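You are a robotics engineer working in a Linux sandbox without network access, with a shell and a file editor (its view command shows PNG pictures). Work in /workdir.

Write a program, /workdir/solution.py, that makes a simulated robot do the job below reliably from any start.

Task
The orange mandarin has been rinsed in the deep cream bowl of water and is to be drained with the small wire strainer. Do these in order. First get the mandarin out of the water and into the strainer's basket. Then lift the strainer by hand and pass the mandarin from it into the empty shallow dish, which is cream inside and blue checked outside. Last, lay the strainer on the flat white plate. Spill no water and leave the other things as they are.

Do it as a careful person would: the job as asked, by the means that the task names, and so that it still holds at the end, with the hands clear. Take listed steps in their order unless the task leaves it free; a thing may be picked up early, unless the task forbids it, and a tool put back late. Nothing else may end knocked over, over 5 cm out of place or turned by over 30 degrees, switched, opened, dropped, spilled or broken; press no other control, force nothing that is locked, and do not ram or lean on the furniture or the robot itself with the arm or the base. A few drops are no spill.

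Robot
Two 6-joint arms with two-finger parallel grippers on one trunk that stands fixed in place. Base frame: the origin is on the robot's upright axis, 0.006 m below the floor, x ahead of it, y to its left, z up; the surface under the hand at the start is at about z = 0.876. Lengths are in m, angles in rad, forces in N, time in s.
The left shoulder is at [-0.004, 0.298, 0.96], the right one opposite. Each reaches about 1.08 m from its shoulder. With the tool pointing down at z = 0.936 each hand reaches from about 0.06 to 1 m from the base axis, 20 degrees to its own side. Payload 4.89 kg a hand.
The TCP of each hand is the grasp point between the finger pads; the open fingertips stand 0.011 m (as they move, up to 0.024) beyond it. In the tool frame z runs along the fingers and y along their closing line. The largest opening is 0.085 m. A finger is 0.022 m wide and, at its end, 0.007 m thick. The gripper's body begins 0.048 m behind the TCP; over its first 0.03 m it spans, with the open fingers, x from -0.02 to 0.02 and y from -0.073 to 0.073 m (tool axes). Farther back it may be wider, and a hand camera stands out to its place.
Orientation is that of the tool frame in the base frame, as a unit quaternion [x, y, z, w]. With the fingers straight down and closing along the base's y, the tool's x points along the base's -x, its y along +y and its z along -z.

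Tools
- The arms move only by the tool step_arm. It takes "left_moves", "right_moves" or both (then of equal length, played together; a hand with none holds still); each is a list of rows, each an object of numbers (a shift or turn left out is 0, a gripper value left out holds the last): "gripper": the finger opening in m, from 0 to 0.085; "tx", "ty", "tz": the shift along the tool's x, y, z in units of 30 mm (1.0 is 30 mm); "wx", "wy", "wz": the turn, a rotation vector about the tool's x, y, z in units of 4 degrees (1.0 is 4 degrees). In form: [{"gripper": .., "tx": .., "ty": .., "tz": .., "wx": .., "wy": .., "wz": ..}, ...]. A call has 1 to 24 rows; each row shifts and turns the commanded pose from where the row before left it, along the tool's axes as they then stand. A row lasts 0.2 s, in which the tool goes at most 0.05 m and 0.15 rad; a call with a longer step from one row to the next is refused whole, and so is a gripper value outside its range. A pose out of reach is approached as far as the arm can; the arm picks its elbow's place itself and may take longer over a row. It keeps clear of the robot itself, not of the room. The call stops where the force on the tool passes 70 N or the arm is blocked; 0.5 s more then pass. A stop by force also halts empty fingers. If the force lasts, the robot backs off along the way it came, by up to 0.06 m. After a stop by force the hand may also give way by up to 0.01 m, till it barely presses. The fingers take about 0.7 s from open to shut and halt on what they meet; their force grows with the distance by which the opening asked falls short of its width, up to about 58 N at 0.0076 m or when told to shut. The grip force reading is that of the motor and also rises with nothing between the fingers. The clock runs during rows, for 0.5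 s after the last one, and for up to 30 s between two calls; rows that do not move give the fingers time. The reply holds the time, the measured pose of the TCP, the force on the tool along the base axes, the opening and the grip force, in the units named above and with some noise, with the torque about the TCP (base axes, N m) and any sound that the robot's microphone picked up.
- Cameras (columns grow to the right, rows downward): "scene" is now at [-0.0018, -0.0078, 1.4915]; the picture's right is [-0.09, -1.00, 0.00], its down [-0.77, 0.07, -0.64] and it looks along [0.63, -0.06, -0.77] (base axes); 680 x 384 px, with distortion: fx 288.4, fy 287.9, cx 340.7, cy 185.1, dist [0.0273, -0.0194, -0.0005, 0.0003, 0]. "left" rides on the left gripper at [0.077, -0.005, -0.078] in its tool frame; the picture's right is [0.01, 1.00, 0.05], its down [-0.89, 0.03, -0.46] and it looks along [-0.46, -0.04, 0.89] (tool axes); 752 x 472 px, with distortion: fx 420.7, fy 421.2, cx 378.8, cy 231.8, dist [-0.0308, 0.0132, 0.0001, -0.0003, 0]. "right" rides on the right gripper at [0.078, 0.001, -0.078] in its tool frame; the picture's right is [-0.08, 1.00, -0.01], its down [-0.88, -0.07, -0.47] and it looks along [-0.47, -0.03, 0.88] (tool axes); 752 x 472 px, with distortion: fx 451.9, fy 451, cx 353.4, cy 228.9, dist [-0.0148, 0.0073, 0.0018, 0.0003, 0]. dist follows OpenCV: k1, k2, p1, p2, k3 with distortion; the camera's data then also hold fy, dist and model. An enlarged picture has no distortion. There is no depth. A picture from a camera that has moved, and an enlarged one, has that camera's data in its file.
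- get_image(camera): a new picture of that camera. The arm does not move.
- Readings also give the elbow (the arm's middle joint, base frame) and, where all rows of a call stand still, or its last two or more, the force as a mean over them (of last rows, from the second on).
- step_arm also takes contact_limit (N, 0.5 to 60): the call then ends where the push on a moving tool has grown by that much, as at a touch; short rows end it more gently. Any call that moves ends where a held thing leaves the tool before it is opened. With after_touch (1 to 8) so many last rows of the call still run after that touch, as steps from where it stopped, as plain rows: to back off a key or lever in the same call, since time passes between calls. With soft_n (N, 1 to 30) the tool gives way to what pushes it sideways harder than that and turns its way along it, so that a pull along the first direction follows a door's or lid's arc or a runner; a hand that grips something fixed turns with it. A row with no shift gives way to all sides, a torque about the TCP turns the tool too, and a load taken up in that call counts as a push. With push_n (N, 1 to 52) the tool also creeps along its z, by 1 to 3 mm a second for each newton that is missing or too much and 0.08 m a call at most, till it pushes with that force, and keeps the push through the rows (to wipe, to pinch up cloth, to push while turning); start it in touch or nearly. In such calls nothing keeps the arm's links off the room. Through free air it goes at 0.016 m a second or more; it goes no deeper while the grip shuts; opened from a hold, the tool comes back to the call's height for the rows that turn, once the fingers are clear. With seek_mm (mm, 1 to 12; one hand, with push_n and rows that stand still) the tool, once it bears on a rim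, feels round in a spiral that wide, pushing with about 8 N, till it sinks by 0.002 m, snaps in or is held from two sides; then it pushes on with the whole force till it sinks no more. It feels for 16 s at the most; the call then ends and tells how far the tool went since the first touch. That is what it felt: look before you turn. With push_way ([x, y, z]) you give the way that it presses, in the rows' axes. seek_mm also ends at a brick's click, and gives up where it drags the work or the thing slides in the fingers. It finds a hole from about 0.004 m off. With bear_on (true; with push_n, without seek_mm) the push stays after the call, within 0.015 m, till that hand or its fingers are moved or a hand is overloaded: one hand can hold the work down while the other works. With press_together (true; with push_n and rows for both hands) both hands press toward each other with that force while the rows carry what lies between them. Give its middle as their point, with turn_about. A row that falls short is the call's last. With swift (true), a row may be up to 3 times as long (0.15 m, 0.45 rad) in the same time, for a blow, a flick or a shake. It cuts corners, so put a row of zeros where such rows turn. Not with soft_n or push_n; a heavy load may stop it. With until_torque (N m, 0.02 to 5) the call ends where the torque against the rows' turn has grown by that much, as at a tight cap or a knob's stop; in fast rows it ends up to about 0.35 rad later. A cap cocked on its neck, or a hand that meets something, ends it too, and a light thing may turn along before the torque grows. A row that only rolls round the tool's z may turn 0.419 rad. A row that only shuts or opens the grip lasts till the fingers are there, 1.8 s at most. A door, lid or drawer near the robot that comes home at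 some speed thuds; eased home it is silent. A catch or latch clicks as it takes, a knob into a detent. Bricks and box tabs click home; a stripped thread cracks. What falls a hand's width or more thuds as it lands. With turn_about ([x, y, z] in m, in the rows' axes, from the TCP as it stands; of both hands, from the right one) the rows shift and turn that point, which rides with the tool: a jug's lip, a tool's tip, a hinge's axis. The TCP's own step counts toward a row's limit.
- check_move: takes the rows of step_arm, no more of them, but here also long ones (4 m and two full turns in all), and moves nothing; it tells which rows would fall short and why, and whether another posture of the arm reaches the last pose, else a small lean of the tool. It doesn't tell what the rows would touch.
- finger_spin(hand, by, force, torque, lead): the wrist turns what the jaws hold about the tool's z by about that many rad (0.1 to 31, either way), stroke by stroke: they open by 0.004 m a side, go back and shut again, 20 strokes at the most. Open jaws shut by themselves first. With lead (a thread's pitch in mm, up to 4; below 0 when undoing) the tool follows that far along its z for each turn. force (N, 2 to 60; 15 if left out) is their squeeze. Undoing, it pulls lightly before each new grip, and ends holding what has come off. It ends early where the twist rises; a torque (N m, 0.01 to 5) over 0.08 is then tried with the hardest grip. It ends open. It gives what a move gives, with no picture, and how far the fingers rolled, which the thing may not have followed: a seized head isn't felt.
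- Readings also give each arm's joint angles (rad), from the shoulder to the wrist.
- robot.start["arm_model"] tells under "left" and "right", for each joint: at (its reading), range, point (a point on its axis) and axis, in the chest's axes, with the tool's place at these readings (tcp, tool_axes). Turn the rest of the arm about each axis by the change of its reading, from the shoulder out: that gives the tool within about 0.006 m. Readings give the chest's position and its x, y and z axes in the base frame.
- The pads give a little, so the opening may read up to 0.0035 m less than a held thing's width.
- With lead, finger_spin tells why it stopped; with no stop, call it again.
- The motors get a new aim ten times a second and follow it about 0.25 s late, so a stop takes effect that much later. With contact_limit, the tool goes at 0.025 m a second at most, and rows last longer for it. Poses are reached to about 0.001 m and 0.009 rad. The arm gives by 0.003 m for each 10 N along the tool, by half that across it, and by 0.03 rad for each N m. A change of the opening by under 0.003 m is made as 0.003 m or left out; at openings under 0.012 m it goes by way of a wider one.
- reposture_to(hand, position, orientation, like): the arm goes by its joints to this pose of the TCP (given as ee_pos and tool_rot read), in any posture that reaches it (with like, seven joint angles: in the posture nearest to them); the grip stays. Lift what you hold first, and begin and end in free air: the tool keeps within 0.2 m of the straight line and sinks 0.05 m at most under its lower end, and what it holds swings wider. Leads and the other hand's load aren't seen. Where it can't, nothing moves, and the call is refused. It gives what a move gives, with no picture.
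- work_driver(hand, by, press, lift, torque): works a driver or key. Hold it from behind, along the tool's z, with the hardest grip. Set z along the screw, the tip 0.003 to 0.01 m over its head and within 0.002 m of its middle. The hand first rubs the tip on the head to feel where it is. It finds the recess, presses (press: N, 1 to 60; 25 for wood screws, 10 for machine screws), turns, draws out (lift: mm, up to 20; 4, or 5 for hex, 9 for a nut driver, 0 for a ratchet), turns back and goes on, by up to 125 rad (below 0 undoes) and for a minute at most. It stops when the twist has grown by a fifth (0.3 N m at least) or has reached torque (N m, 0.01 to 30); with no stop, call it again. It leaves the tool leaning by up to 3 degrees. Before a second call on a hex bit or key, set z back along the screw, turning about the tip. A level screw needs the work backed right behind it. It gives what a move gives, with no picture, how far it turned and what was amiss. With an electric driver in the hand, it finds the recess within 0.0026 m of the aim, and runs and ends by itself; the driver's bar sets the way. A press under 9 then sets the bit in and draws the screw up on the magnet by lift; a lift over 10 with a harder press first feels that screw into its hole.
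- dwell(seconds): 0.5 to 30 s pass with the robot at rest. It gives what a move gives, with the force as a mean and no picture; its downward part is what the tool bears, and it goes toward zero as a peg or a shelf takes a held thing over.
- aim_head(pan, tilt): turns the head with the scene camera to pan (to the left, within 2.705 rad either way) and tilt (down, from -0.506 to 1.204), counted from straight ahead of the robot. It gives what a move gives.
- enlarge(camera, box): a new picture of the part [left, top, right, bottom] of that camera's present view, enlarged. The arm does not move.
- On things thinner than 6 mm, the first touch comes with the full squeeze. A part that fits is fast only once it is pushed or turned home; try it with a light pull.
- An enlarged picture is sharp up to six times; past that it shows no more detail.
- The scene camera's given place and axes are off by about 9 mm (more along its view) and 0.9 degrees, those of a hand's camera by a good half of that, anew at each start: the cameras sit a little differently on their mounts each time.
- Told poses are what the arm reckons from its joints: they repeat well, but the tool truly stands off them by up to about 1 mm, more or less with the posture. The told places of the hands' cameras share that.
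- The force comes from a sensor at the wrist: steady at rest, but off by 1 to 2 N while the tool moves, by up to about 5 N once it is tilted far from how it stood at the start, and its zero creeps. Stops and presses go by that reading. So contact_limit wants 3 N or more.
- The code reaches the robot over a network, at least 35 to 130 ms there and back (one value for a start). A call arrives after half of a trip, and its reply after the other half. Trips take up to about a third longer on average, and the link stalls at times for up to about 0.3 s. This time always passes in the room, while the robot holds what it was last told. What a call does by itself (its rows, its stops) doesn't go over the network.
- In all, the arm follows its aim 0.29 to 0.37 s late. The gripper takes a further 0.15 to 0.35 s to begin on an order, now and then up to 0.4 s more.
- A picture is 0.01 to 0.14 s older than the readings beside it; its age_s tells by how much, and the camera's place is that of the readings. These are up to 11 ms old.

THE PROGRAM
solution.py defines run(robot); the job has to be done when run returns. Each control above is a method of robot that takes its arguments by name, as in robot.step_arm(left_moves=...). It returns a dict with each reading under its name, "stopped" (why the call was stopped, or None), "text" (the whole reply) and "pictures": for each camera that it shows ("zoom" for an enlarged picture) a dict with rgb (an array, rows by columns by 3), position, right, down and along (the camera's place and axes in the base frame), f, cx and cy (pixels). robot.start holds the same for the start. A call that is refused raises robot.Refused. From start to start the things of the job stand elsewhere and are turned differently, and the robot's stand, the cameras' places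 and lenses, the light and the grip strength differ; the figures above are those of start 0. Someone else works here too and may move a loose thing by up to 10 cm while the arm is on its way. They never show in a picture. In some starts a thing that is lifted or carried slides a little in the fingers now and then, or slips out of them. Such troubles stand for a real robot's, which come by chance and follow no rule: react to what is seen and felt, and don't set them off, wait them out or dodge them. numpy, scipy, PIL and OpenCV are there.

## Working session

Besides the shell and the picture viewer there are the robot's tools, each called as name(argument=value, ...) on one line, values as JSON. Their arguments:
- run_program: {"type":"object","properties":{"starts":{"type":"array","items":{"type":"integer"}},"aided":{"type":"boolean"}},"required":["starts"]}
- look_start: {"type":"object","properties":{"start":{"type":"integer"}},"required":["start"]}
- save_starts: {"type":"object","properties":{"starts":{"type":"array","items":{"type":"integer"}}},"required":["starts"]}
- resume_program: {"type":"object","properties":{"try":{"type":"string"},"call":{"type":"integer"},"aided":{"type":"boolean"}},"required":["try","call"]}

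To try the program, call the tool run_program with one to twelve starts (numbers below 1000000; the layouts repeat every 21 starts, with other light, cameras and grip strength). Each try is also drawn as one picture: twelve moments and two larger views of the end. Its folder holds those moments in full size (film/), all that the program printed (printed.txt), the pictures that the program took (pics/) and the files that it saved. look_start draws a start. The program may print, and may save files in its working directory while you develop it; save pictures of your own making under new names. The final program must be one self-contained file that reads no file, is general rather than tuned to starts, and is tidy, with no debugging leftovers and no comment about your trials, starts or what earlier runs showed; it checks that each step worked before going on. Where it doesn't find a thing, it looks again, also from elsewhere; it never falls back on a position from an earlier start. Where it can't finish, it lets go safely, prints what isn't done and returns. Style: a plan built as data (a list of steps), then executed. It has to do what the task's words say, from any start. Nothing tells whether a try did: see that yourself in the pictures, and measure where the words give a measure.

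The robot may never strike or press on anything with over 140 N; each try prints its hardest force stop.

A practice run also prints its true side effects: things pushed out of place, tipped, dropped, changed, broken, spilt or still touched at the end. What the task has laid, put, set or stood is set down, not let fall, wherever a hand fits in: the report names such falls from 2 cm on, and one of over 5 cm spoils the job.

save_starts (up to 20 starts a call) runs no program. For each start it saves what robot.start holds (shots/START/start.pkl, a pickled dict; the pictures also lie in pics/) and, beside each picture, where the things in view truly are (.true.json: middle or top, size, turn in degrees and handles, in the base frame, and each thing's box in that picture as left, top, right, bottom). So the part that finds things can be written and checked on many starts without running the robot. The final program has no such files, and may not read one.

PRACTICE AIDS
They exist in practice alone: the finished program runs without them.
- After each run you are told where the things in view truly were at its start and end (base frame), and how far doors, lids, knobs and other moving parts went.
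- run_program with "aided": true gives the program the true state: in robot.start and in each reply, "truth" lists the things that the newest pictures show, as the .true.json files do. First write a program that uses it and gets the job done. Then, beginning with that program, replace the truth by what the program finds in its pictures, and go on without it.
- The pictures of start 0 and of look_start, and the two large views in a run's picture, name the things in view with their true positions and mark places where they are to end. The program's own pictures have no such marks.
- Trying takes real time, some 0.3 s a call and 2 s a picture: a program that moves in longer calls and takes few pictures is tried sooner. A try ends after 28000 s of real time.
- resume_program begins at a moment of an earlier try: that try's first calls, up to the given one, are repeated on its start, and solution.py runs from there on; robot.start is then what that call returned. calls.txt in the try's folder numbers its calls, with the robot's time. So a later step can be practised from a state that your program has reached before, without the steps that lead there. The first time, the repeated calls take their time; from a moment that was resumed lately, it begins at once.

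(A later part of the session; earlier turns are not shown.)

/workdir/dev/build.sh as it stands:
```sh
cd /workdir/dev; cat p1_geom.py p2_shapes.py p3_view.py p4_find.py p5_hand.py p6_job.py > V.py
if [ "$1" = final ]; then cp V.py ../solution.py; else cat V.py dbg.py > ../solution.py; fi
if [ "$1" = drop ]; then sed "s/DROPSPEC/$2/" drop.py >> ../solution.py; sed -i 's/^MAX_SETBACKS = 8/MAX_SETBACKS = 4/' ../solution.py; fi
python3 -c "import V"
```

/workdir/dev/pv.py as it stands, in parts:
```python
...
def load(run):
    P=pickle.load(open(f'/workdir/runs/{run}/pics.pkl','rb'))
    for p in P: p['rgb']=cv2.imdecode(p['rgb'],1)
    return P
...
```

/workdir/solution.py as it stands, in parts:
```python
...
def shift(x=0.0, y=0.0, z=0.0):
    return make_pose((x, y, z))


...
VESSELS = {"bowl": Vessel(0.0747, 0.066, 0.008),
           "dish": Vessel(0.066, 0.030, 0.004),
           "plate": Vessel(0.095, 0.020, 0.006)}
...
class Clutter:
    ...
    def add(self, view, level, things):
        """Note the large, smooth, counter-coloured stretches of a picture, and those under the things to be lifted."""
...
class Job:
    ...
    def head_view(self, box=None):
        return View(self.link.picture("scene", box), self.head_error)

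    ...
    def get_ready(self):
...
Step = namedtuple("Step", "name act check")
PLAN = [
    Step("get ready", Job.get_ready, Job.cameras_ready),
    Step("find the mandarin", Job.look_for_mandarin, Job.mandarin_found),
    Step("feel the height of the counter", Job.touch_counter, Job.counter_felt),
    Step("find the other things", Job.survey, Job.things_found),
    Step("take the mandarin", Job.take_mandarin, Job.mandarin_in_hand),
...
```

run_program(starts=[8,10,11,12,13], aided=true)

```text
start 8: the program ran to its end; ended at 276 s after 146 calls; force stops 0; side effects: none; picture: runs/038_start8/film.png
truly, at the start (base frame, m): mandarin middle [0.472, 0.24, 0.904], turned -95.0 degrees; tea strainer middle [0.546, -0.201, 0.897], turned 76.0 degrees; checked dish middle [0.462, 0.035, 0.888], turned 101.0 degrees; side plate middle [0.762, 0.51, 0.883], turned 62.0 degrees; tea bag middle [0.627, 0.299, 0.876]; cereal bowl middle [0.472, 0.24, 0.907], turned -95.0 degrees; tea bag middle [0.629, 0.234, 0.876]; enamel mug middle [0.681, -0.038, 0.913], turned -145.0 degrees; sugar bowl lid middle [0.806, 0.145, 0.944], turned -98.0 degrees; enamel mug middle [0.667, 0.073, 0.913], turned -145.0 degrees; kettle lid middle [0.864, -0.092, 0.986], turned 143.0 degrees; sugar bowl middle [0.806, 0.145, 0.903], turned -98.0 degrees; lid middle [0.971, 0.327, 1.083], turned -127.0 degrees; milk pan middle [0.769, -0.294, 0.921], turned 104.0 degrees; salt shaker middle [0.726, 0.651, 0.92], turned -81.0 degrees; stove kettle middle [0.875, -0.1, 0.965], turned 143.0 degrees
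truly, at the end (base frame, m): mandarin middle [0.451, 0.027, 0.9], turned -164.0 degrees; tea strainer middle [0.764, 0.51, 0.907], turned -60.0 degrees; checked dish middle [0.459, 0.032, 0.888], turned 101.0 degrees; side plate middle [0.767, 0.506, 0.883], turned 66.0 degrees; cereal bowl middle [0.472, 0.24, 0.907], turned -95.0 degrees; draining board middle [0.637, -0.642, 0.878], turned -85.0 degrees; dial middle [0.63, 0.699, 0.921], turned to 0.0 degrees (shut 0.0, open 355.0); tea bag middle [0.627, 0.299, 0.876]
truly, parts that move: linen drawer slides from 0 (shut) to 360 (open) mm: 0 at the start, 0 to 0 on the way, 0 at the end; dial turns from 0 (shut) to 355 (open) degrees: 0 at the start, 0 to 0 on the way, 0 at the end; utensil drawer slides from 0 (shut) to 360 (open) mm: 0 at the start, 0 to 0 on the way, 0 at the end; washing-up liquid pump slides from 0 (shut) to 13 (open) mm: -0 at the start, -0 to -0 on the way, -0 at the end; spray bottle trigger turns from 0 (shut) to 20 (open) degrees: -0 at the start, -0 to -0 on the way, -0 at the end
DROP at 0.87 | the held thing left the tool | the strainer is no longer in the hand | Done. | cpu 17 pics 55

start 10: the program ran to its end; ended at 271 s after 149 calls; force stops 0; side effects: none; picture: runs/038_start10/film.png
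truly, at the start (base frame, m): mandarin middle [0.508, 0.229, 0.91], turned -98.0 degrees; tea strainer middle [0.579, -0.146, 0.902], turned 75.0 degrees; checked dish middle [0.439, 0.044, 0.894], turned 40.0 degrees; side plate middle [0.845, 0.327, 0.888], turned 79.0 degrees; cereal bowl middle [0.508, 0.229, 0.912], turned -98.0 degrees; tea bag middle [0.683, 0.238, 0.882]; tea bag middle [0.684, 0.303, 0.882]; enamel mug middle [0.764, 0.156, 0.918], turned -158.0 degrees; milk pan middle [0.806, -0.284, 0.925], turned 68.0 degrees; sponge middle [0.72, -0.425, 0.896]
truly, at the end (base frame, m): mandarin middle [0.415, 0.039, 0.906], turned 164.0 degrees; tea strainer middle [0.839, 0.327, 0.912], turned -71.0 degrees; checked dish middle [0.437, 0.044, 0.894], turned 40.0 degrees; side plate middle [0.838, 0.323, 0.888], turned 77.0 degrees; cereal bowl middle [0.508, 0.229, 0.912], turned -98.0 degrees; draining board middle [0.66, -0.638, 0.884], turned -87.0 degrees
truly, parts that move: utensil drawer slides from 0 (shut) to 360 (open) mm: 0 at the start, 0 to 0 on the way, 0 at the end; dial turns from 0 (shut) to 355 (open) degrees: 0 at the start, 0 to 0 on the way, 0 at the end; linen drawer slides from 0 (shut) to 360 (open) mm: 0 at the start, 0 to 0 on the way, 0 at the end; main switch turns from 0 (shut) to 48 (open) degrees: 48 at the start, 48 to 48 on the way, 48 at the end; washing-up liquid pump slides from 0 (shut) to 13 (open) mm: -0 at the start, -0 to -0 on the way, -0 at the end; spray bottle trigger turns from 0 (shut) to 20 (open) degrees: -0 at the start, -0 to -0 on the way, -0 at the end
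DROP at 0.85 | the held thing left the tool | the strainer is no longer in the hand | Done. | cpu 21 pics 59

start 11: the program ran to its end; ended at 248 s after 134 calls; force stops 0; side effects: none; picture: runs/038_start11/film.png
truly, at the start (base frame, m): mandarin middle [0.583, 0.182, 0.894], turned -77.0 degrees; tea strainer middle [0.512, -0.178, 0.887], turned -77.0 degrees; checked dish middle [0.506, 0.024, 0.878], turned 87.0 degrees; side plate middle [0.892, 0.24, 0.873], turned -37.0 degrees; cereal bowl middle [0.583, 0.182, 0.897], turned -77.0 degrees; enamel mug middle [0.708, 0.047, 0.903], turned 141.0 degrees; tea bag middle [0.728, 0.157, 0.866]; enamel mug middle [0.723, -0.128, 0.903], turned -140.0 degrees; tea bag middle [0.735, 0.221, 0.866]; linen drawer middle [0.559, -0.27, 0.734], slid to 0.0 (shut 0.0, open 0.36); kettle lid middle [0.923, -0.22, 0.976], turned 153.0 degrees; sugar bowl lid middle [0.886, 0.016, 0.937], turned -108.0 degrees
truly, at the end (base frame, m): mandarin middle [0.507, 0.005, 0.89], turned -180.0 degrees; tea strainer middle [0.887, 0.246, 0.897], turned -44.0 degrees; checked dish middle [0.506, 0.021, 0.878], turned 87.0 degrees; side plate middle [0.892, 0.24, 0.873], turned -37.0 degrees; draining board middle [0.605, -0.711, 0.868], turned -94.0 degrees
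truly, parts that move: linen drawer slides from 0 (shut) to 360 (open) mm: 0 at the start, 0 to 0 on the way, 0 at the end; utensil drawer slides from 0 (shut) to 360 (open) mm: 0 at the start, 0 to 0 on the way, 0 at the end; dial turns from 0 (shut) to 355 (open) degrees: 0 at the start, 0 to 0 on the way, 0 at the end; washing-up liquid pump slides from 0 (shut) to 13 (open) mm: -0 at the start, -0 to -0 on the way, -0 at the end
DROP at 0.33 | the held thing left the tool | the strainer is no longer in the hand | Done. | cpu 15 pics 50

start 12: the program ran to its end; ended at 253 s after 138 calls; force stops 0; side effects: none; picture: runs/038_start12/film.png
truly, at the start (base frame, m): mandarin middle [0.509, 0.208, 0.901], turned -71.0 degrees; tea strainer middle [0.511, -0.236, 0.894], turned 136.0 degrees; checked dish middle [0.549, -0.004, 0.885], turned 22.0 degrees; side plate middle [0.732, 0.47, 0.88], turned 75.0 degrees; cereal bowl middle [0.509, 0.208, 0.904], turned -71.0 degrees; tea bag middle [0.668, 0.277, 0.873]; tea bag middle [0.669, 0.212, 0.873]; enamel mug middle [0.668, 0.099, 0.91], turned -149.0 degrees; enamel mug middle [0.728, -0.075, 0.91], turned -153.0 degrees; sponge middle [0.73, -0.451, 0.886]; milk pan middle [0.795, -0.301, 0.919], turned 119.0 degrees; linen drawer middle [0.565, -0.234, 0.741], slid to 0.0 (shut 0.0, open 0.36); utensil drawer middle [0.516, 0.439, 0.741], slid to 0.0 (shut 0.0, open 0.36)
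truly, at the end (base frame, m): mandarin middle [0.535, -0.017, 0.897], turned -56.0 degrees; tea strainer middle [0.728, 0.475, 0.904], turned -61.0 degrees; checked dish middle [0.551, -0.004, 0.885], turned 23.0 degrees; side plate middle [0.732, 0.47, 0.88], turned 75.0 degrees; cereal bowl middle [0.509, 0.208, 0.904], turned -71.0 degrees; dial middle [0.67, 0.64, 0.918], turned to 0.0 degrees (shut 0.0, open 355.0)
truly, parts that move: linen drawer slides from 0 (shut) to 360 (open) mm: 0 at the start, 0 to 0 on the way, 0 at the end; utensil drawer slides from 0 (shut) to 360 (open) mm: 0 at the start, 0 to 0 on the way, 0 at the end; dial turns from 0 (shut) to 355 (open) degrees: 0 at the start, 0 to 0 on the way, 0 at the end; main switch turns from 0 (shut) to 48 (open) degrees: 48 at the start, 48 to 48 on the way, 48 at the end; washing-up liquid pump slides from 0 (shut) to 13 (open) mm: -0 at the start, -0 to -0 on the way, -0 at the end; spray bottle trigger turns from 0 (shut) to 20 (open) degrees: -0 at the start, -0 to -0 on the way, -0 at the end
DROP at 0.27 | the held thing left the tool | the strainer is no longer in the hand | MOVED enamel mug [1.0 8.0 0.0] | MOVED enamel mug [0.0 3.0 0.0] | Done. | cpu 19 pics 51

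start 13: the program ran to its end; ended at 216 s after 125 calls; force stops 0; side effects: none; picture: runs/038_start13/film.png
truly, at the start (base frame, m): mandarin middle [0.469, 0.233, 0.898], turned -95.0 degrees; tea strainer middle [0.511, -0.107, 0.89], turned 35.0 degrees; checked dish middle [0.406, 0.056, 0.882], turned -28.0 degrees; side plate middle [0.725, 0.412, 0.876], turned -74.0 degrees; tea bag middle [0.656, 0.281, 0.87]; cereal bowl middle [0.469, 0.233, 0.9], turned -95.0 degrees; tea bag middle [0.652, 0.216, 0.87]; enamel mug middle [0.684, 0.128, 0.906], turned 109.0 degrees; dial middle [0.709, 0.659, 0.914], turned to 0.0 degrees (shut 0.0, open 355.0); salt shaker middle [0.807, 0.596, 0.912], turned -80.0 degrees; kitchen timer middle [0.709, 0.659, 0.884], turned -117.0 degrees; milk pan middle [0.745, -0.374, 0.915], turned 65.0 degrees; enamel mug middle [0.763, -0.006, 0.906], turned 171.0 degrees; sugar bowl lid middle [0.855, 0.119, 0.943], turned -120.0 degrees; sponge middle [0.658, -0.449, 0.883]; utensil drawer middle [0.518, 0.455, 0.737], slid to 0.0 (shut 0.0, open 0.36)
truly, at the end (base frame, m): mandarin middle [0.405, 0.069, 0.894], turned 91.0 degrees; tea strainer middle [0.728, 0.409, 0.9], turned 135.0 degrees; checked dish middle [0.406, 0.056, 0.882], turned -28.0 degrees; side plate middle [0.724, 0.413, 0.876], turned -73.0 degrees; draining board middle [0.585, -0.658, 0.872], turned -90.0 degrees; cereal bowl middle [0.469, 0.233, 0.9], turned -95.0 degrees
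truly, parts that move: dial turns from 0 (shut) to 355 (open) degrees: 0 at the start, 0 to 0 on the way, 0 at the end; utensil drawer slides from 0 (shut) to 360 (open) mm: 0 at the start, 0 to 0 on the way, 0 at the end; linen drawer slides from 0 (shut) to 360 (open) mm: 0 at the start, 0 to 0 on the way, 0 at the end; washing-up liquid pump slides from 0 (shut) to 13 (open) mm: -0 at the start, -0 to -0 on the way, -0 at the end; spray bottle trigger turns from 0 (shut) to 20 (open) degrees: -0 at the start, -0 to -0 on the way, -0 at the end
DROP at 0.55 | the held thing left the tool | the strainer is no longer in the hand | Done. | cpu 17 pics 51
```

```bash
cd /workdir/dev; cat > res.py <<'E'

# ======== development only: go on from a moment after a fall
_init = Job.__init__
def _i(self, robot):
    if "arm_model" not in robot.start:
        robot.start["arm_model"] = ARM_MODEL
    _init(self, robot); self.get_ready(); self.head_view()
    self.level = _T["plate"]["centre"][2] - 0.0105; self.level_felt = True
    for n in VESSELS: self.things[n] = shift(*_T[n]["centre"][:2], self.level + VESSELS[n].height)
    self.things["mandarin"] = shift(*_T["mandarin"]["centre"]); self.mandarin_in = "dish"
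    self.things["strainer"] = shift(*np.add(_T["strainer"]["centre"][:2], 0.02), self.level + 0.06); self.fallen = {"strainer"}
    self.clutter.add(self.head_view(), self.level, {})
Job.__init__ = _i
PLAN[:8] = [Step("skip", lambda j: None, lambda j: True)]
E
python3 - <<'E'
import pickle,glob,json,numpy as np
s=pickle.load(open(glob.glob('/workdir/shots/*/start.pkl')[0],'rb'))
open('/workdir/dev/arm.py','w').write('\nARM_MODEL = '+json.dumps(s['arm_model'],default=lambda a:np.asarray(a).tolist())+'\n')
E
sed -i 's|^python3 -c "import V"|if [ "$1" = res ]; then cat arm.py res.py >> ../solution.py; sed -i "s/^MAX_SETBACKS = 8/MAX_SETBACKS = 3/" ../solution.py; fi\npython3 -c "import V"|' build.sh; bash build.sh res; grep -c . ../solution.py; sed -n '103,105p' ../runs/037_start8/calls.txt | cut -c1-100
```

```text
1325
103 205.9 s step_arm
104 207.6 s step_arm
105 207.7 s get_image
```

resume_program(try="037_start8", call=104, aided=true)

```text
start 8: the program crashed; ended at 208 s after 0 calls; force stops 0; side effects: strainer was dropped, not set down; picture: runs/039_start8/film.png
truly, at the start (base frame, m): mandarin middle [0.472, 0.24, 0.904], turned -95.0 degrees; tea strainer middle [0.546, -0.201, 0.897], turned 76.0 degrees; checked dish middle [0.462, 0.035, 0.888], turned 101.0 degrees; side plate middle [0.762, 0.51, 0.883], turned 62.0 degrees; tea bag middle [0.627, 0.299, 0.876]; cereal bowl middle [0.472, 0.24, 0.907], turned -95.0 degrees; tea bag middle [0.629, 0.234, 0.876]; enamel mug middle [0.681, -0.038, 0.913], turned -145.0 degrees; sugar bowl lid middle [0.806, 0.145, 0.944], turned -98.0 degrees; enamel mug middle [0.667, 0.073, 0.913], turned -145.0 degrees; kettle lid middle [0.864, -0.092, 0.986], turned 143.0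 degrees; sugar bowl middle [0.806, 0.145, 0.903], turned -98.0 degrees; lid middle [0.971, 0.327, 1.083], turned -127.0 degrees; milk pan middle [0.769, -0.294, 0.921], turned 104.0 degrees; salt shaker middle [0.726, 0.651, 0.92], turned -81.0 degrees; stove kettle middle [0.875, -0.1, 0.965], turned 143.0 degrees
truly, at the end (base frame, m): mandarin middle [0.455, 0.022, 0.9], turned -178.0 degrees; tea strainer middle [0.726, 0.397, 0.897], turned -54.0 degrees; checked dish middle [0.463, 0.036, 0.888], turned 101.0 degrees; side plate middle [0.762, 0.51, 0.883], turned 62.0 degrees; washing-up liquid pump middle [0.918, 0.462, 1.045], slid to -0.0 (shut 0.0, open 0.013); salt shaker middle [0.726, 0.651, 0.92], turned -81.0 degrees; washing-up liquid bottle middle [0.923, 0.469, 0.943], turned -33.0 degrees; tea bag middle [0.627, 0.299, 0.876]; dial middle [0.63, 0.699, 0.921], turned to 0.0 degrees (shut 0.0, open 355.0); lid middle [0.971, 0.327, 1.083], turned -127.0 degrees; spray bottle middle [0.958, 0.585, 1.008], turned -116.0 degrees; tea bag middle [0.629, 0.234, 0.876]; kitchen timer middle [0.63, 0.699, 0.89], turned -127.0 degrees; still water bottle middle [0.971, 0.327, 0.98], turned -127.0 degrees; pepper shaker middle [0.716, 0.732, 0.918], turned -86.0 degrees; spray bottle trigger middle [0.974, 0.618, 1.098], turned to -0.0 degrees (shut 0.0, open 20.0)
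truly, parts that move: linen drawer slides from 0 (shut) to 360 (open) mm: 0 at the start, 0 to 0 on the way, 0 at the end; dial turns from 0 (shut) to 355 (open) degrees: 0 at the start, 0 to 0 on the way, 0 at the end; utensil drawer slides from 0 (shut) to 360 (open) mm: 0 at the start, 0 to 0 on the way, 0 at the end; washing-up liquid pump slides from 0 (shut) to 13 (open) mm: -0 at the start, -0 to -0 on the way, -0 at the end; spray bottle trigger turns from 0 (shut) to 20 (open) degrees: -0 at the start, -0 to -0 on the way, -0 at the end
5, in <module>
          ~~~~~~~~~~~~~~^^^^^^^^^^^^^^^
  File "<frozen runpy>", line 294, in run_path
  File "<frozen runpy>", line 98, in _run_module_code
  File "<frozen runpy>", line 88, in _run_code
  File "solution.py", line 1585, in <module>
    ARM_MODEL = {"left": {"at": [0.23649, -0.14416, 0.0, 1.44426, 1.2994, 1.5701, 0.23579], "range": [[-2.96706, 2.96706], [-1.65806, 1.95477], [0.0, 0.0], [0.03491, 2.86234], [-1.15192, 4.76475], [-2.96706, 2.96706], [-3.05433, 3.05433]], "point": [[0.06, 0.42, 0.0], [0.0277, 0.2858, 0.0], [0.0277, 0.2858, 0.0], [-0.001, 0.4275, 0.4206], [0.3662, 0.339, 0.5254], [0.3365, 0.2156, 0.5254], [0.4336, 0.1921, 0.4254]], "axis": [[0.0, 0.0, -1.0], [0.2342, 0.9722, 0.0], [0.0, 0.0, 0.0], [0.2342, 0.9722, 0.0], [-0.2342, -0.9722, 0.0], [0.9722, -0.2342, -0.0007], [0.0008, 0.0005, 1.0]], "slides": [false, false, false, false, false, false, false], "tcp": [0.4335, 0.192, 0.2833], "tool_axes": [[-1.0, 0.0007, 0.0008], [0.0007, 1.0, -0.0005], [-0.0008, -0.0005, -1.0]]}, "right": {"at": [-0.04189, -0.0932, 0.0, 1.53816, 1.44601, 1.56975, -0.04136], "range": [[-2.96706, 2.96706], [-1.65806, 1.95477], [0.0, 0.0], [0.03491, 2.86234], [-1.15192, 4.76475], [-2.96706, 2.96706], [-3.05433, 3.05433]], "point":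 [[0.06, -0.42, 0.0], [0.0658, -0.2821, 0.0], [0.0658, -0.2821, 0.0], [0.0208, -0.4114, 0.4232], [0.4094, -0.4276, 0.4724], [0.4147, -0.3007, 0.4724], [0.5147, -0.3048, 0.3725]], "axis": [[0.0, 0.0, 1.0], [0.0418, 0.9991, 0.0], [0.0, 0.0, 0.0], [0.0418, 0.9991, 0.0], [-0.0418, -0.9991, 0.0], [-0.9991, 0.0418, -0.0011], [0.0011, 0.001, -1.0]], "slides": [false, false, false, false, false, false, false], "tcp": [0.5149, -0.3047, 0.2304], "tool_axes": [[-1.0, 0.0005, -0.0011], [0.0005, 1.0, 0.001], [0.0011, 0.001, -1.0]]}}
                                                                                                                                                                                                                                                                                                                                                                                                                                                                                                                                                                                                                     ^^^^^
NameError: name 'false' is not defined. Did you mean: 'False'?
```

resume_program(try="037_start10", call=106, aided=true)

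```text
start 10: the program crashed; ended at 198 s after 0 calls; force stops 0; side effects: strainer was dropped, not set down; picture: runs/040_start10/film.png
truly, at the start (base frame, m): mandarin middle [0.508, 0.229, 0.91], turned -98.0 degrees; tea strainer middle [0.579, -0.146, 0.902], turned 75.0 degrees; checked dish middle [0.439, 0.044, 0.894], turned 40.0 degrees; side plate middle [0.845, 0.327, 0.888], turned 79.0 degrees; cereal bowl middle [0.508, 0.229, 0.912], turned -98.0 degrees; tea bag middle [0.683, 0.238, 0.882]; tea bag middle [0.684, 0.303, 0.882]; enamel mug middle [0.764, 0.156, 0.918], turned -158.0 degrees; milk pan middle [0.806, -0.284, 0.925], turned 68.0 degrees; sponge middle [0.72, -0.425, 0.896]
truly, at the end (base frame, m): mandarin middle [0.424, 0.039, 0.906], turned 39.0 degrees; tea strainer middle [0.75, 0.206, 0.96], turned -56.0 degrees; checked dish middle [0.439, 0.043, 0.894], turned 40.0 degrees; side plate middle [0.845, 0.327, 0.888], turned 79.0 degrees; enamel mug middle [0.765, 0.158, 0.918], turned -161.0 degrees; tea bag middle [0.683, 0.238, 0.882]; tea bag middle [0.684, 0.303, 0.882]; sugar bowl lid middle [0.904, 0.089, 0.952], turned -40.0 degrees; lid middle [1.023, 0.319, 1.088], turned -36.0 degrees; sugar bowl middle [0.904, 0.089, 0.91], turned -40.0 degrees; still water bottle middle [1.023, 0.319, 0.985], turned -36.0 degrees; cereal bowl middle [0.508, 0.229, 0.912], turned -98.0 degrees; enamel mug middle [0.754, -0.024, 0.918], turned -130.0 degrees; lid middle [1.059, 0.222, 0.986], turned -52.0 degrees; washing-up liquid pump middle [1.003, 0.462, 1.05], slid to -0.0 (shut 0.0, open 0.013); lid middle [1.053, 0.083, 1.032], turned -143.0 degrees
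truly, parts that move: utensil drawer slides from 0 (shut) to 360 (open) mm: 0 at the start, 0 to 0 on the way, 0 at the end; dial turns from 0 (shut) to 355 (open) degrees: 0 at the start, 0 to 0 on the way, 0 at the end; linen drawer slides from 0 (shut) to 360 (open) mm: 0 at the start, 0 to 0 on the way, 0 at the end; main switch turns from 0 (shut) to 48 (open) degrees: 48 at the start, 48 to 48 on the way, 48 at the end; water pump switch turns from 0 (shut) to 48 (open) degrees: 48 at the start, 48 to 48 on the way, 48 at the end; fridge switch turns from 0 (shut) to 48 (open) degrees: 48 at the start, 48 to 48 on the way, 48 at the end; washing-up liquid pump slides from 0 (shut) to 13 (open) mm: -0 at the start, -0 to -0 on the way, -0 at the end
5, in <module>
          ~~~~~~~~~~~~~~^^^^^^^^^^^^^^^
  File "<frozen runpy>", line 294, in run_path
  File "<frozen runpy>", line 98, in _run_module_code
  File "<frozen runpy>", line 88, in _run_code
  File "solution.py", line 1585, in <module>
    ARM_MODEL = {"left": {"at": [0.23649, -0.14416, 0.0, 1.44426, 1.2994, 1.5701, 0.23579], "range": [[-2.96706, 2.96706], [-1.65806, 1.95477], [0.0, 0.0], [0.03491, 2.86234], [-1.15192, 4.76475], [-2.96706, 2.96706], [-3.05433, 3.05433]], "point": [[0.06, 0.42, 0.0], [0.0277, 0.2858, 0.0], [0.0277, 0.2858, 0.0], [-0.001, 0.4275, 0.4206], [0.3662, 0.339, 0.5254], [0.3365, 0.2156, 0.5254], [0.4336, 0.1921, 0.4254]], "axis": [[0.0, 0.0, -1.0], [0.2342, 0.9722, 0.0], [0.0, 0.0, 0.0], [0.2342, 0.9722, 0.0], [-0.2342, -0.9722, 0.0], [0.9722, -0.2342, -0.0007], [0.0008, 0.0005, 1.0]], "slides": [false, false, false, false, false, false, false], "tcp": [0.4335, 0.192, 0.2833], "tool_axes": [[-1.0, 0.0007, 0.0008], [0.0007, 1.0, -0.0005], [-0.0008, -0.0005, -1.0]]}, "right": {"at": [-0.04189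, -0.0932, 0.0, 1.53816, 1.44601, 1.56975, -0.04136], "range": [[-2.96706, 2.96706], [-1.65806, 1.95477], [0.0, 0.0], [0.03491, 2.86234], [-1.15192, 4.76475], [-2.96706, 2.96706], [-3.05433, 3.05433]], "point": [[0.06, -0.42, 0.0], [0.0658, -0.2821, 0.0], [0.0658, -0.2821, 0.0], [0.0208, -0.4114, 0.4232], [0.4094, -0.4276, 0.4724], [0.4147, -0.3007, 0.4724], [0.5147, -0.3048, 0.3725]], "axis": [[0.0, 0.0, 1.0], [0.0418, 0.9991, 0.0], [0.0, 0.0, 0.0], [0.0418, 0.9991, 0.0], [-0.0418, -0.9991, 0.0], [-0.9991, 0.0418, -0.0011], [0.0011, 0.001, -1.0]], "slides": [false, false, false, false, false, false, false], "tcp": [0.5149, -0.3047, 0.2304], "tool_axes": [[-1.0, 0.0005, -0.0011], [0.0005, 1.0, 0.001], [0.0011, 0.001, -1.0]]}}
                                                                                                                                                                                                                                                                                                                                                                                                                                                                                                                                                                                                                     ^^^^^
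NameError: name 'false' is not defined. Did you mean: 'False'?
```

resume_program(try="037_start11", call=87, aided=true)

```text
start 11: the program crashed; ended at 153 s after 0 calls; force stops 0; side effects: strainer was dropped, not set down; picture: runs/041_start11/film.png
truly, at the start (base frame, m): mandarin middle [0.583, 0.182, 0.894], turned -77.0 degrees; tea strainer middle [0.512, -0.178, 0.887], turned -77.0 degrees; checked dish middle [0.506, 0.024, 0.878], turned 87.0 degrees; side plate middle [0.892, 0.24, 0.873], turned -37.0 degrees; cereal bowl middle [0.583, 0.182, 0.897], turned -77.0 degrees; enamel mug middle [0.708, 0.047, 0.903], turned 141.0 degrees; tea bag middle [0.728, 0.157, 0.866]; enamel mug middle [0.723, -0.128, 0.903], turned -140.0 degrees; tea bag middle [0.735, 0.221, 0.866]; linen drawer middle [0.559, -0.27, 0.734], slid to 0.0 (shut 0.0, open 0.36); kettle lid middle [0.923, -0.22, 0.976], turned 153.0 degrees; sugar bowl lid middle [0.886, 0.016, 0.937], turned -108.0 degrees
truly, at the end (base frame, m): mandarin middle [0.497, 0.006, 0.89], turned 162.0 degrees; tea strainer middle [0.61, 0.03, 0.866], turned -112.0 degrees; checked dish middle [0.505, 0.022, 0.878], turned 88.0 degrees; side plate middle [0.892, 0.24, 0.873], turned -37.0 degrees; enamel mug middle [0.709, 0.047, 0.903], turned 141.0 degrees; cereal bowl middle [0.583, 0.182, 0.897], turned -77.0 degrees; tea bag middle [0.728, 0.157, 0.866]; enamel mug middle [0.723, -0.128, 0.903], turned -140.0 degrees; sugar bowl lid middle [0.886, 0.016, 0.937], turned -108.0 degrees; tea bag middle [0.735, 0.221, 0.866]; sugar bowl middle [0.886, 0.016, 0.895], turned -108.0 degrees; lid middle [1.018, -0.038, 1.011], turned -85.0 degrees;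 lid middle [1.023, 0.091, 0.966], turned -86.0 degrees; coffee jar middle [1.018, -0.038, 0.942], turned -85.0 degrees; kettle lid middle [0.923, -0.22, 0.976], turned 153.0 degrees; tea tin middle [1.023, 0.091, 0.917], turned -86.0 degrees
truly, parts that move: linen drawer slides from 0 (shut) to 360 (open) mm: 0 at the start, 0 to 0 on the way, 0 at the end; utensil drawer slides from 0 (shut) to 360 (open) mm: 0 at the start, 0 to 0 on the way, 0 at the end; dial turns from 0 (shut) to 355 (open) degrees: 0 at the start, 0 to 0 on the way, 0 at the end
5, in <module>
          ~~~~~~~~~~~~~~^^^^^^^^^^^^^^^
  File "<frozen runpy>", line 294, in run_path
  File "<frozen runpy>", line 98, in _run_module_code
  File "<frozen runpy>", line 88, in _run_code
  File "solution.py", line 1585, in <module>
    ARM_MODEL = {"left": {"at": [0.23649, -0.14416, 0.0, 1.44426, 1.2994, 1.5701, 0.23579], "range": [[-2.96706, 2.96706], [-1.65806, 1.95477], [0.0, 0.0], [0.03491, 2.86234], [-1.15192, 4.76475], [-2.96706, 2.96706], [-3.05433, 3.05433]], "point": [[0.06, 0.42, 0.0], [0.0277, 0.2858, 0.0], [0.0277, 0.2858, 0.0], [-0.001, 0.4275, 0.4206], [0.3662, 0.339, 0.5254], [0.3365, 0.2156, 0.5254], [0.4336, 0.1921, 0.4254]], "axis": [[0.0, 0.0, -1.0], [0.2342, 0.9722, 0.0], [0.0, 0.0, 0.0], [0.2342, 0.9722, 0.0], [-0.2342, -0.9722, 0.0], [0.9722, -0.2342, -0.0007], [0.0008, 0.0005, 1.0]], "slides": [false, false, false, false, false, false, false], "tcp": [0.4335, 0.192, 0.2833], "tool_axes": [[-1.0, 0.0007, 0.0008], [0.0007, 1.0, -0.0005], [-0.0008, -0.0005, -1.0]]}, "right": {"at": [-0.04189, -0.0932, 0.0, 1.53816, 1.44601, 1.56975, -0.04136], "range": [[-2.96706, 2.96706], [-1.65806, 1.95477], [0.0, 0.0], [0.03491, 2.86234], [-1.15192, 4.76475], [-2.96706, 2.96706], [-3.05433, 3.05433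]], "point": [[0.06, -0.42, 0.0], [0.0658, -0.2821, 0.0], [0.0658, -0.2821, 0.0], [0.0208, -0.4114, 0.4232], [0.4094, -0.4276, 0.4724], [0.4147, -0.3007, 0.4724], [0.5147, -0.3048, 0.3725]], "axis": [[0.0, 0.0, 1.0], [0.0418, 0.9991, 0.0], [0.0, 0.0, 0.0], [0.0418, 0.9991, 0.0], [-0.0418, -0.9991, 0.0], [-0.9991, 0.0418, -0.0011], [0.0011, 0.001, -1.0]], "slides": [false, false, false, false, false, false, false], "tcp": [0.5149, -0.3047, 0.2304], "tool_axes": [[-1.0, 0.0005, -0.0011], [0.0005, 1.0, 0.001], [0.0011, 0.001, -1.0]]}}
                                                                                                                                                                                                                                                                                                                                                                                                                                                                                                                                                                                                                     ^^^^^
NameError: name 'false' is not defined. Did you mean: 'False'?
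```

```bash
cd /workdir/dev && cat build.sh && sed -i 's/false/False/g; s/true/True/g' arm.py && cat res.py && head -c 600 arm.py && wc -l p?_*.py && awk 'length>120' p?_*.py
```

```text
cd /workdir/dev; cat p1_geom.py p2_shapes.py p3_view.py p4_find.py p5_hand.py p6_job.py > V.py
if [ "$1" = final ]; then cp V.py ../solution.py; else cat V.py dbg.py > ../solution.py; fi
if [ "$1" = drop ]; then sed "s/DROPSPEC/$2/" drop.py >> ../solution.py; sed -i 's/^MAX_SETBACKS = 8/MAX_SETBACKS = 4/' ../solution.py; fi
if [ "$1" = res ]; then cat arm.py res.py >> ../solution.py; sed -i "s/^MAX_SETBACKS = 8/MAX_SETBACKS = 3/" ../solution.py; fi
python3 -c "import V"

# ======== development only: go on from a moment after a fall
_init = Job.__init__
def _i(self, robot):
    if "arm_model" not in robot.start:
        robot.start["arm_model"] = ARM_MODEL
    _init(self, robot); self.get_ready(); self.head_view()
    self.level = _T["plate"]["centre"][2] - 0.0105; self.level_felt = True
    for n in VESSELS: self.things[n] = shift(*_T[n]["centre"][:2], self.level + VESSELS[n].height)
    self.things["mandarin"] = shift(*_T["mandarin"]["centre"]); self.mandarin_in = "dish"
    self.things["strainer"] = shift(*np.add(_T["strainer"]["centre"][:2], 0.02), self.level + 0.06); self.fallen = {"strainer"}
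    self.clutter.add(self.head_view(), self.level, {})
Job.__init__ = _i
PLAN[:8] = [Step("skip", lambda j: None, lambda j: True)]

ARM_MODEL = {"left": {"at": [0.23649, -0.14416, 0.0, 1.44426, 1.2994, 1.5701, 0.23579], "range": [[-2.96706, 2.96706], [-1.65806, 1.95477], [0.0, 0.0], [0.03491, 2.86234], [-1.15192, 4.76475], [-2.96706, 2.96706], [-3.05433, 3.05433]], "point": [[0.06, 0.42, 0.0], [0.0277, 0.2858, 0.0], [0.0277, 0.2858, 0.0], [-0.001, 0.4275, 0.4206], [0.3662, 0.339, 0.5254], [0.3365, 0.2156, 0.5254], [0.4336, 0.1921, 0.4254]], "axis": [[0.0, 0.0, -1.0], [0.2342, 0.9722, 0.0], [0.0, 0.0, 0.0], [0.2342, 0.9722, 0.0], [-0.2342, -0.9722, 0.0], [0.9722, -0.2342, -0.0007], [0.0008, 0.0005, 1.0]], "slides": [False,   74 p1_geom.py
   80 p2_shapes.py
  153 p3_view.py
  252 p4_find.py
  210 p5_hand.py
  731 p6_job.py
 1500 total
        dip = min((hand.arm.pointing_at(place(strainer), yaw, 0) for yaw in COMPASS), key=lambda p: hand.arm.strain([p]))
        if CRAMPED < least_cost(grasps()) and abs(self.things["strainer"][2, 3] - self.level - STRAINER_LYING[2, 3]) < 0.01:
```

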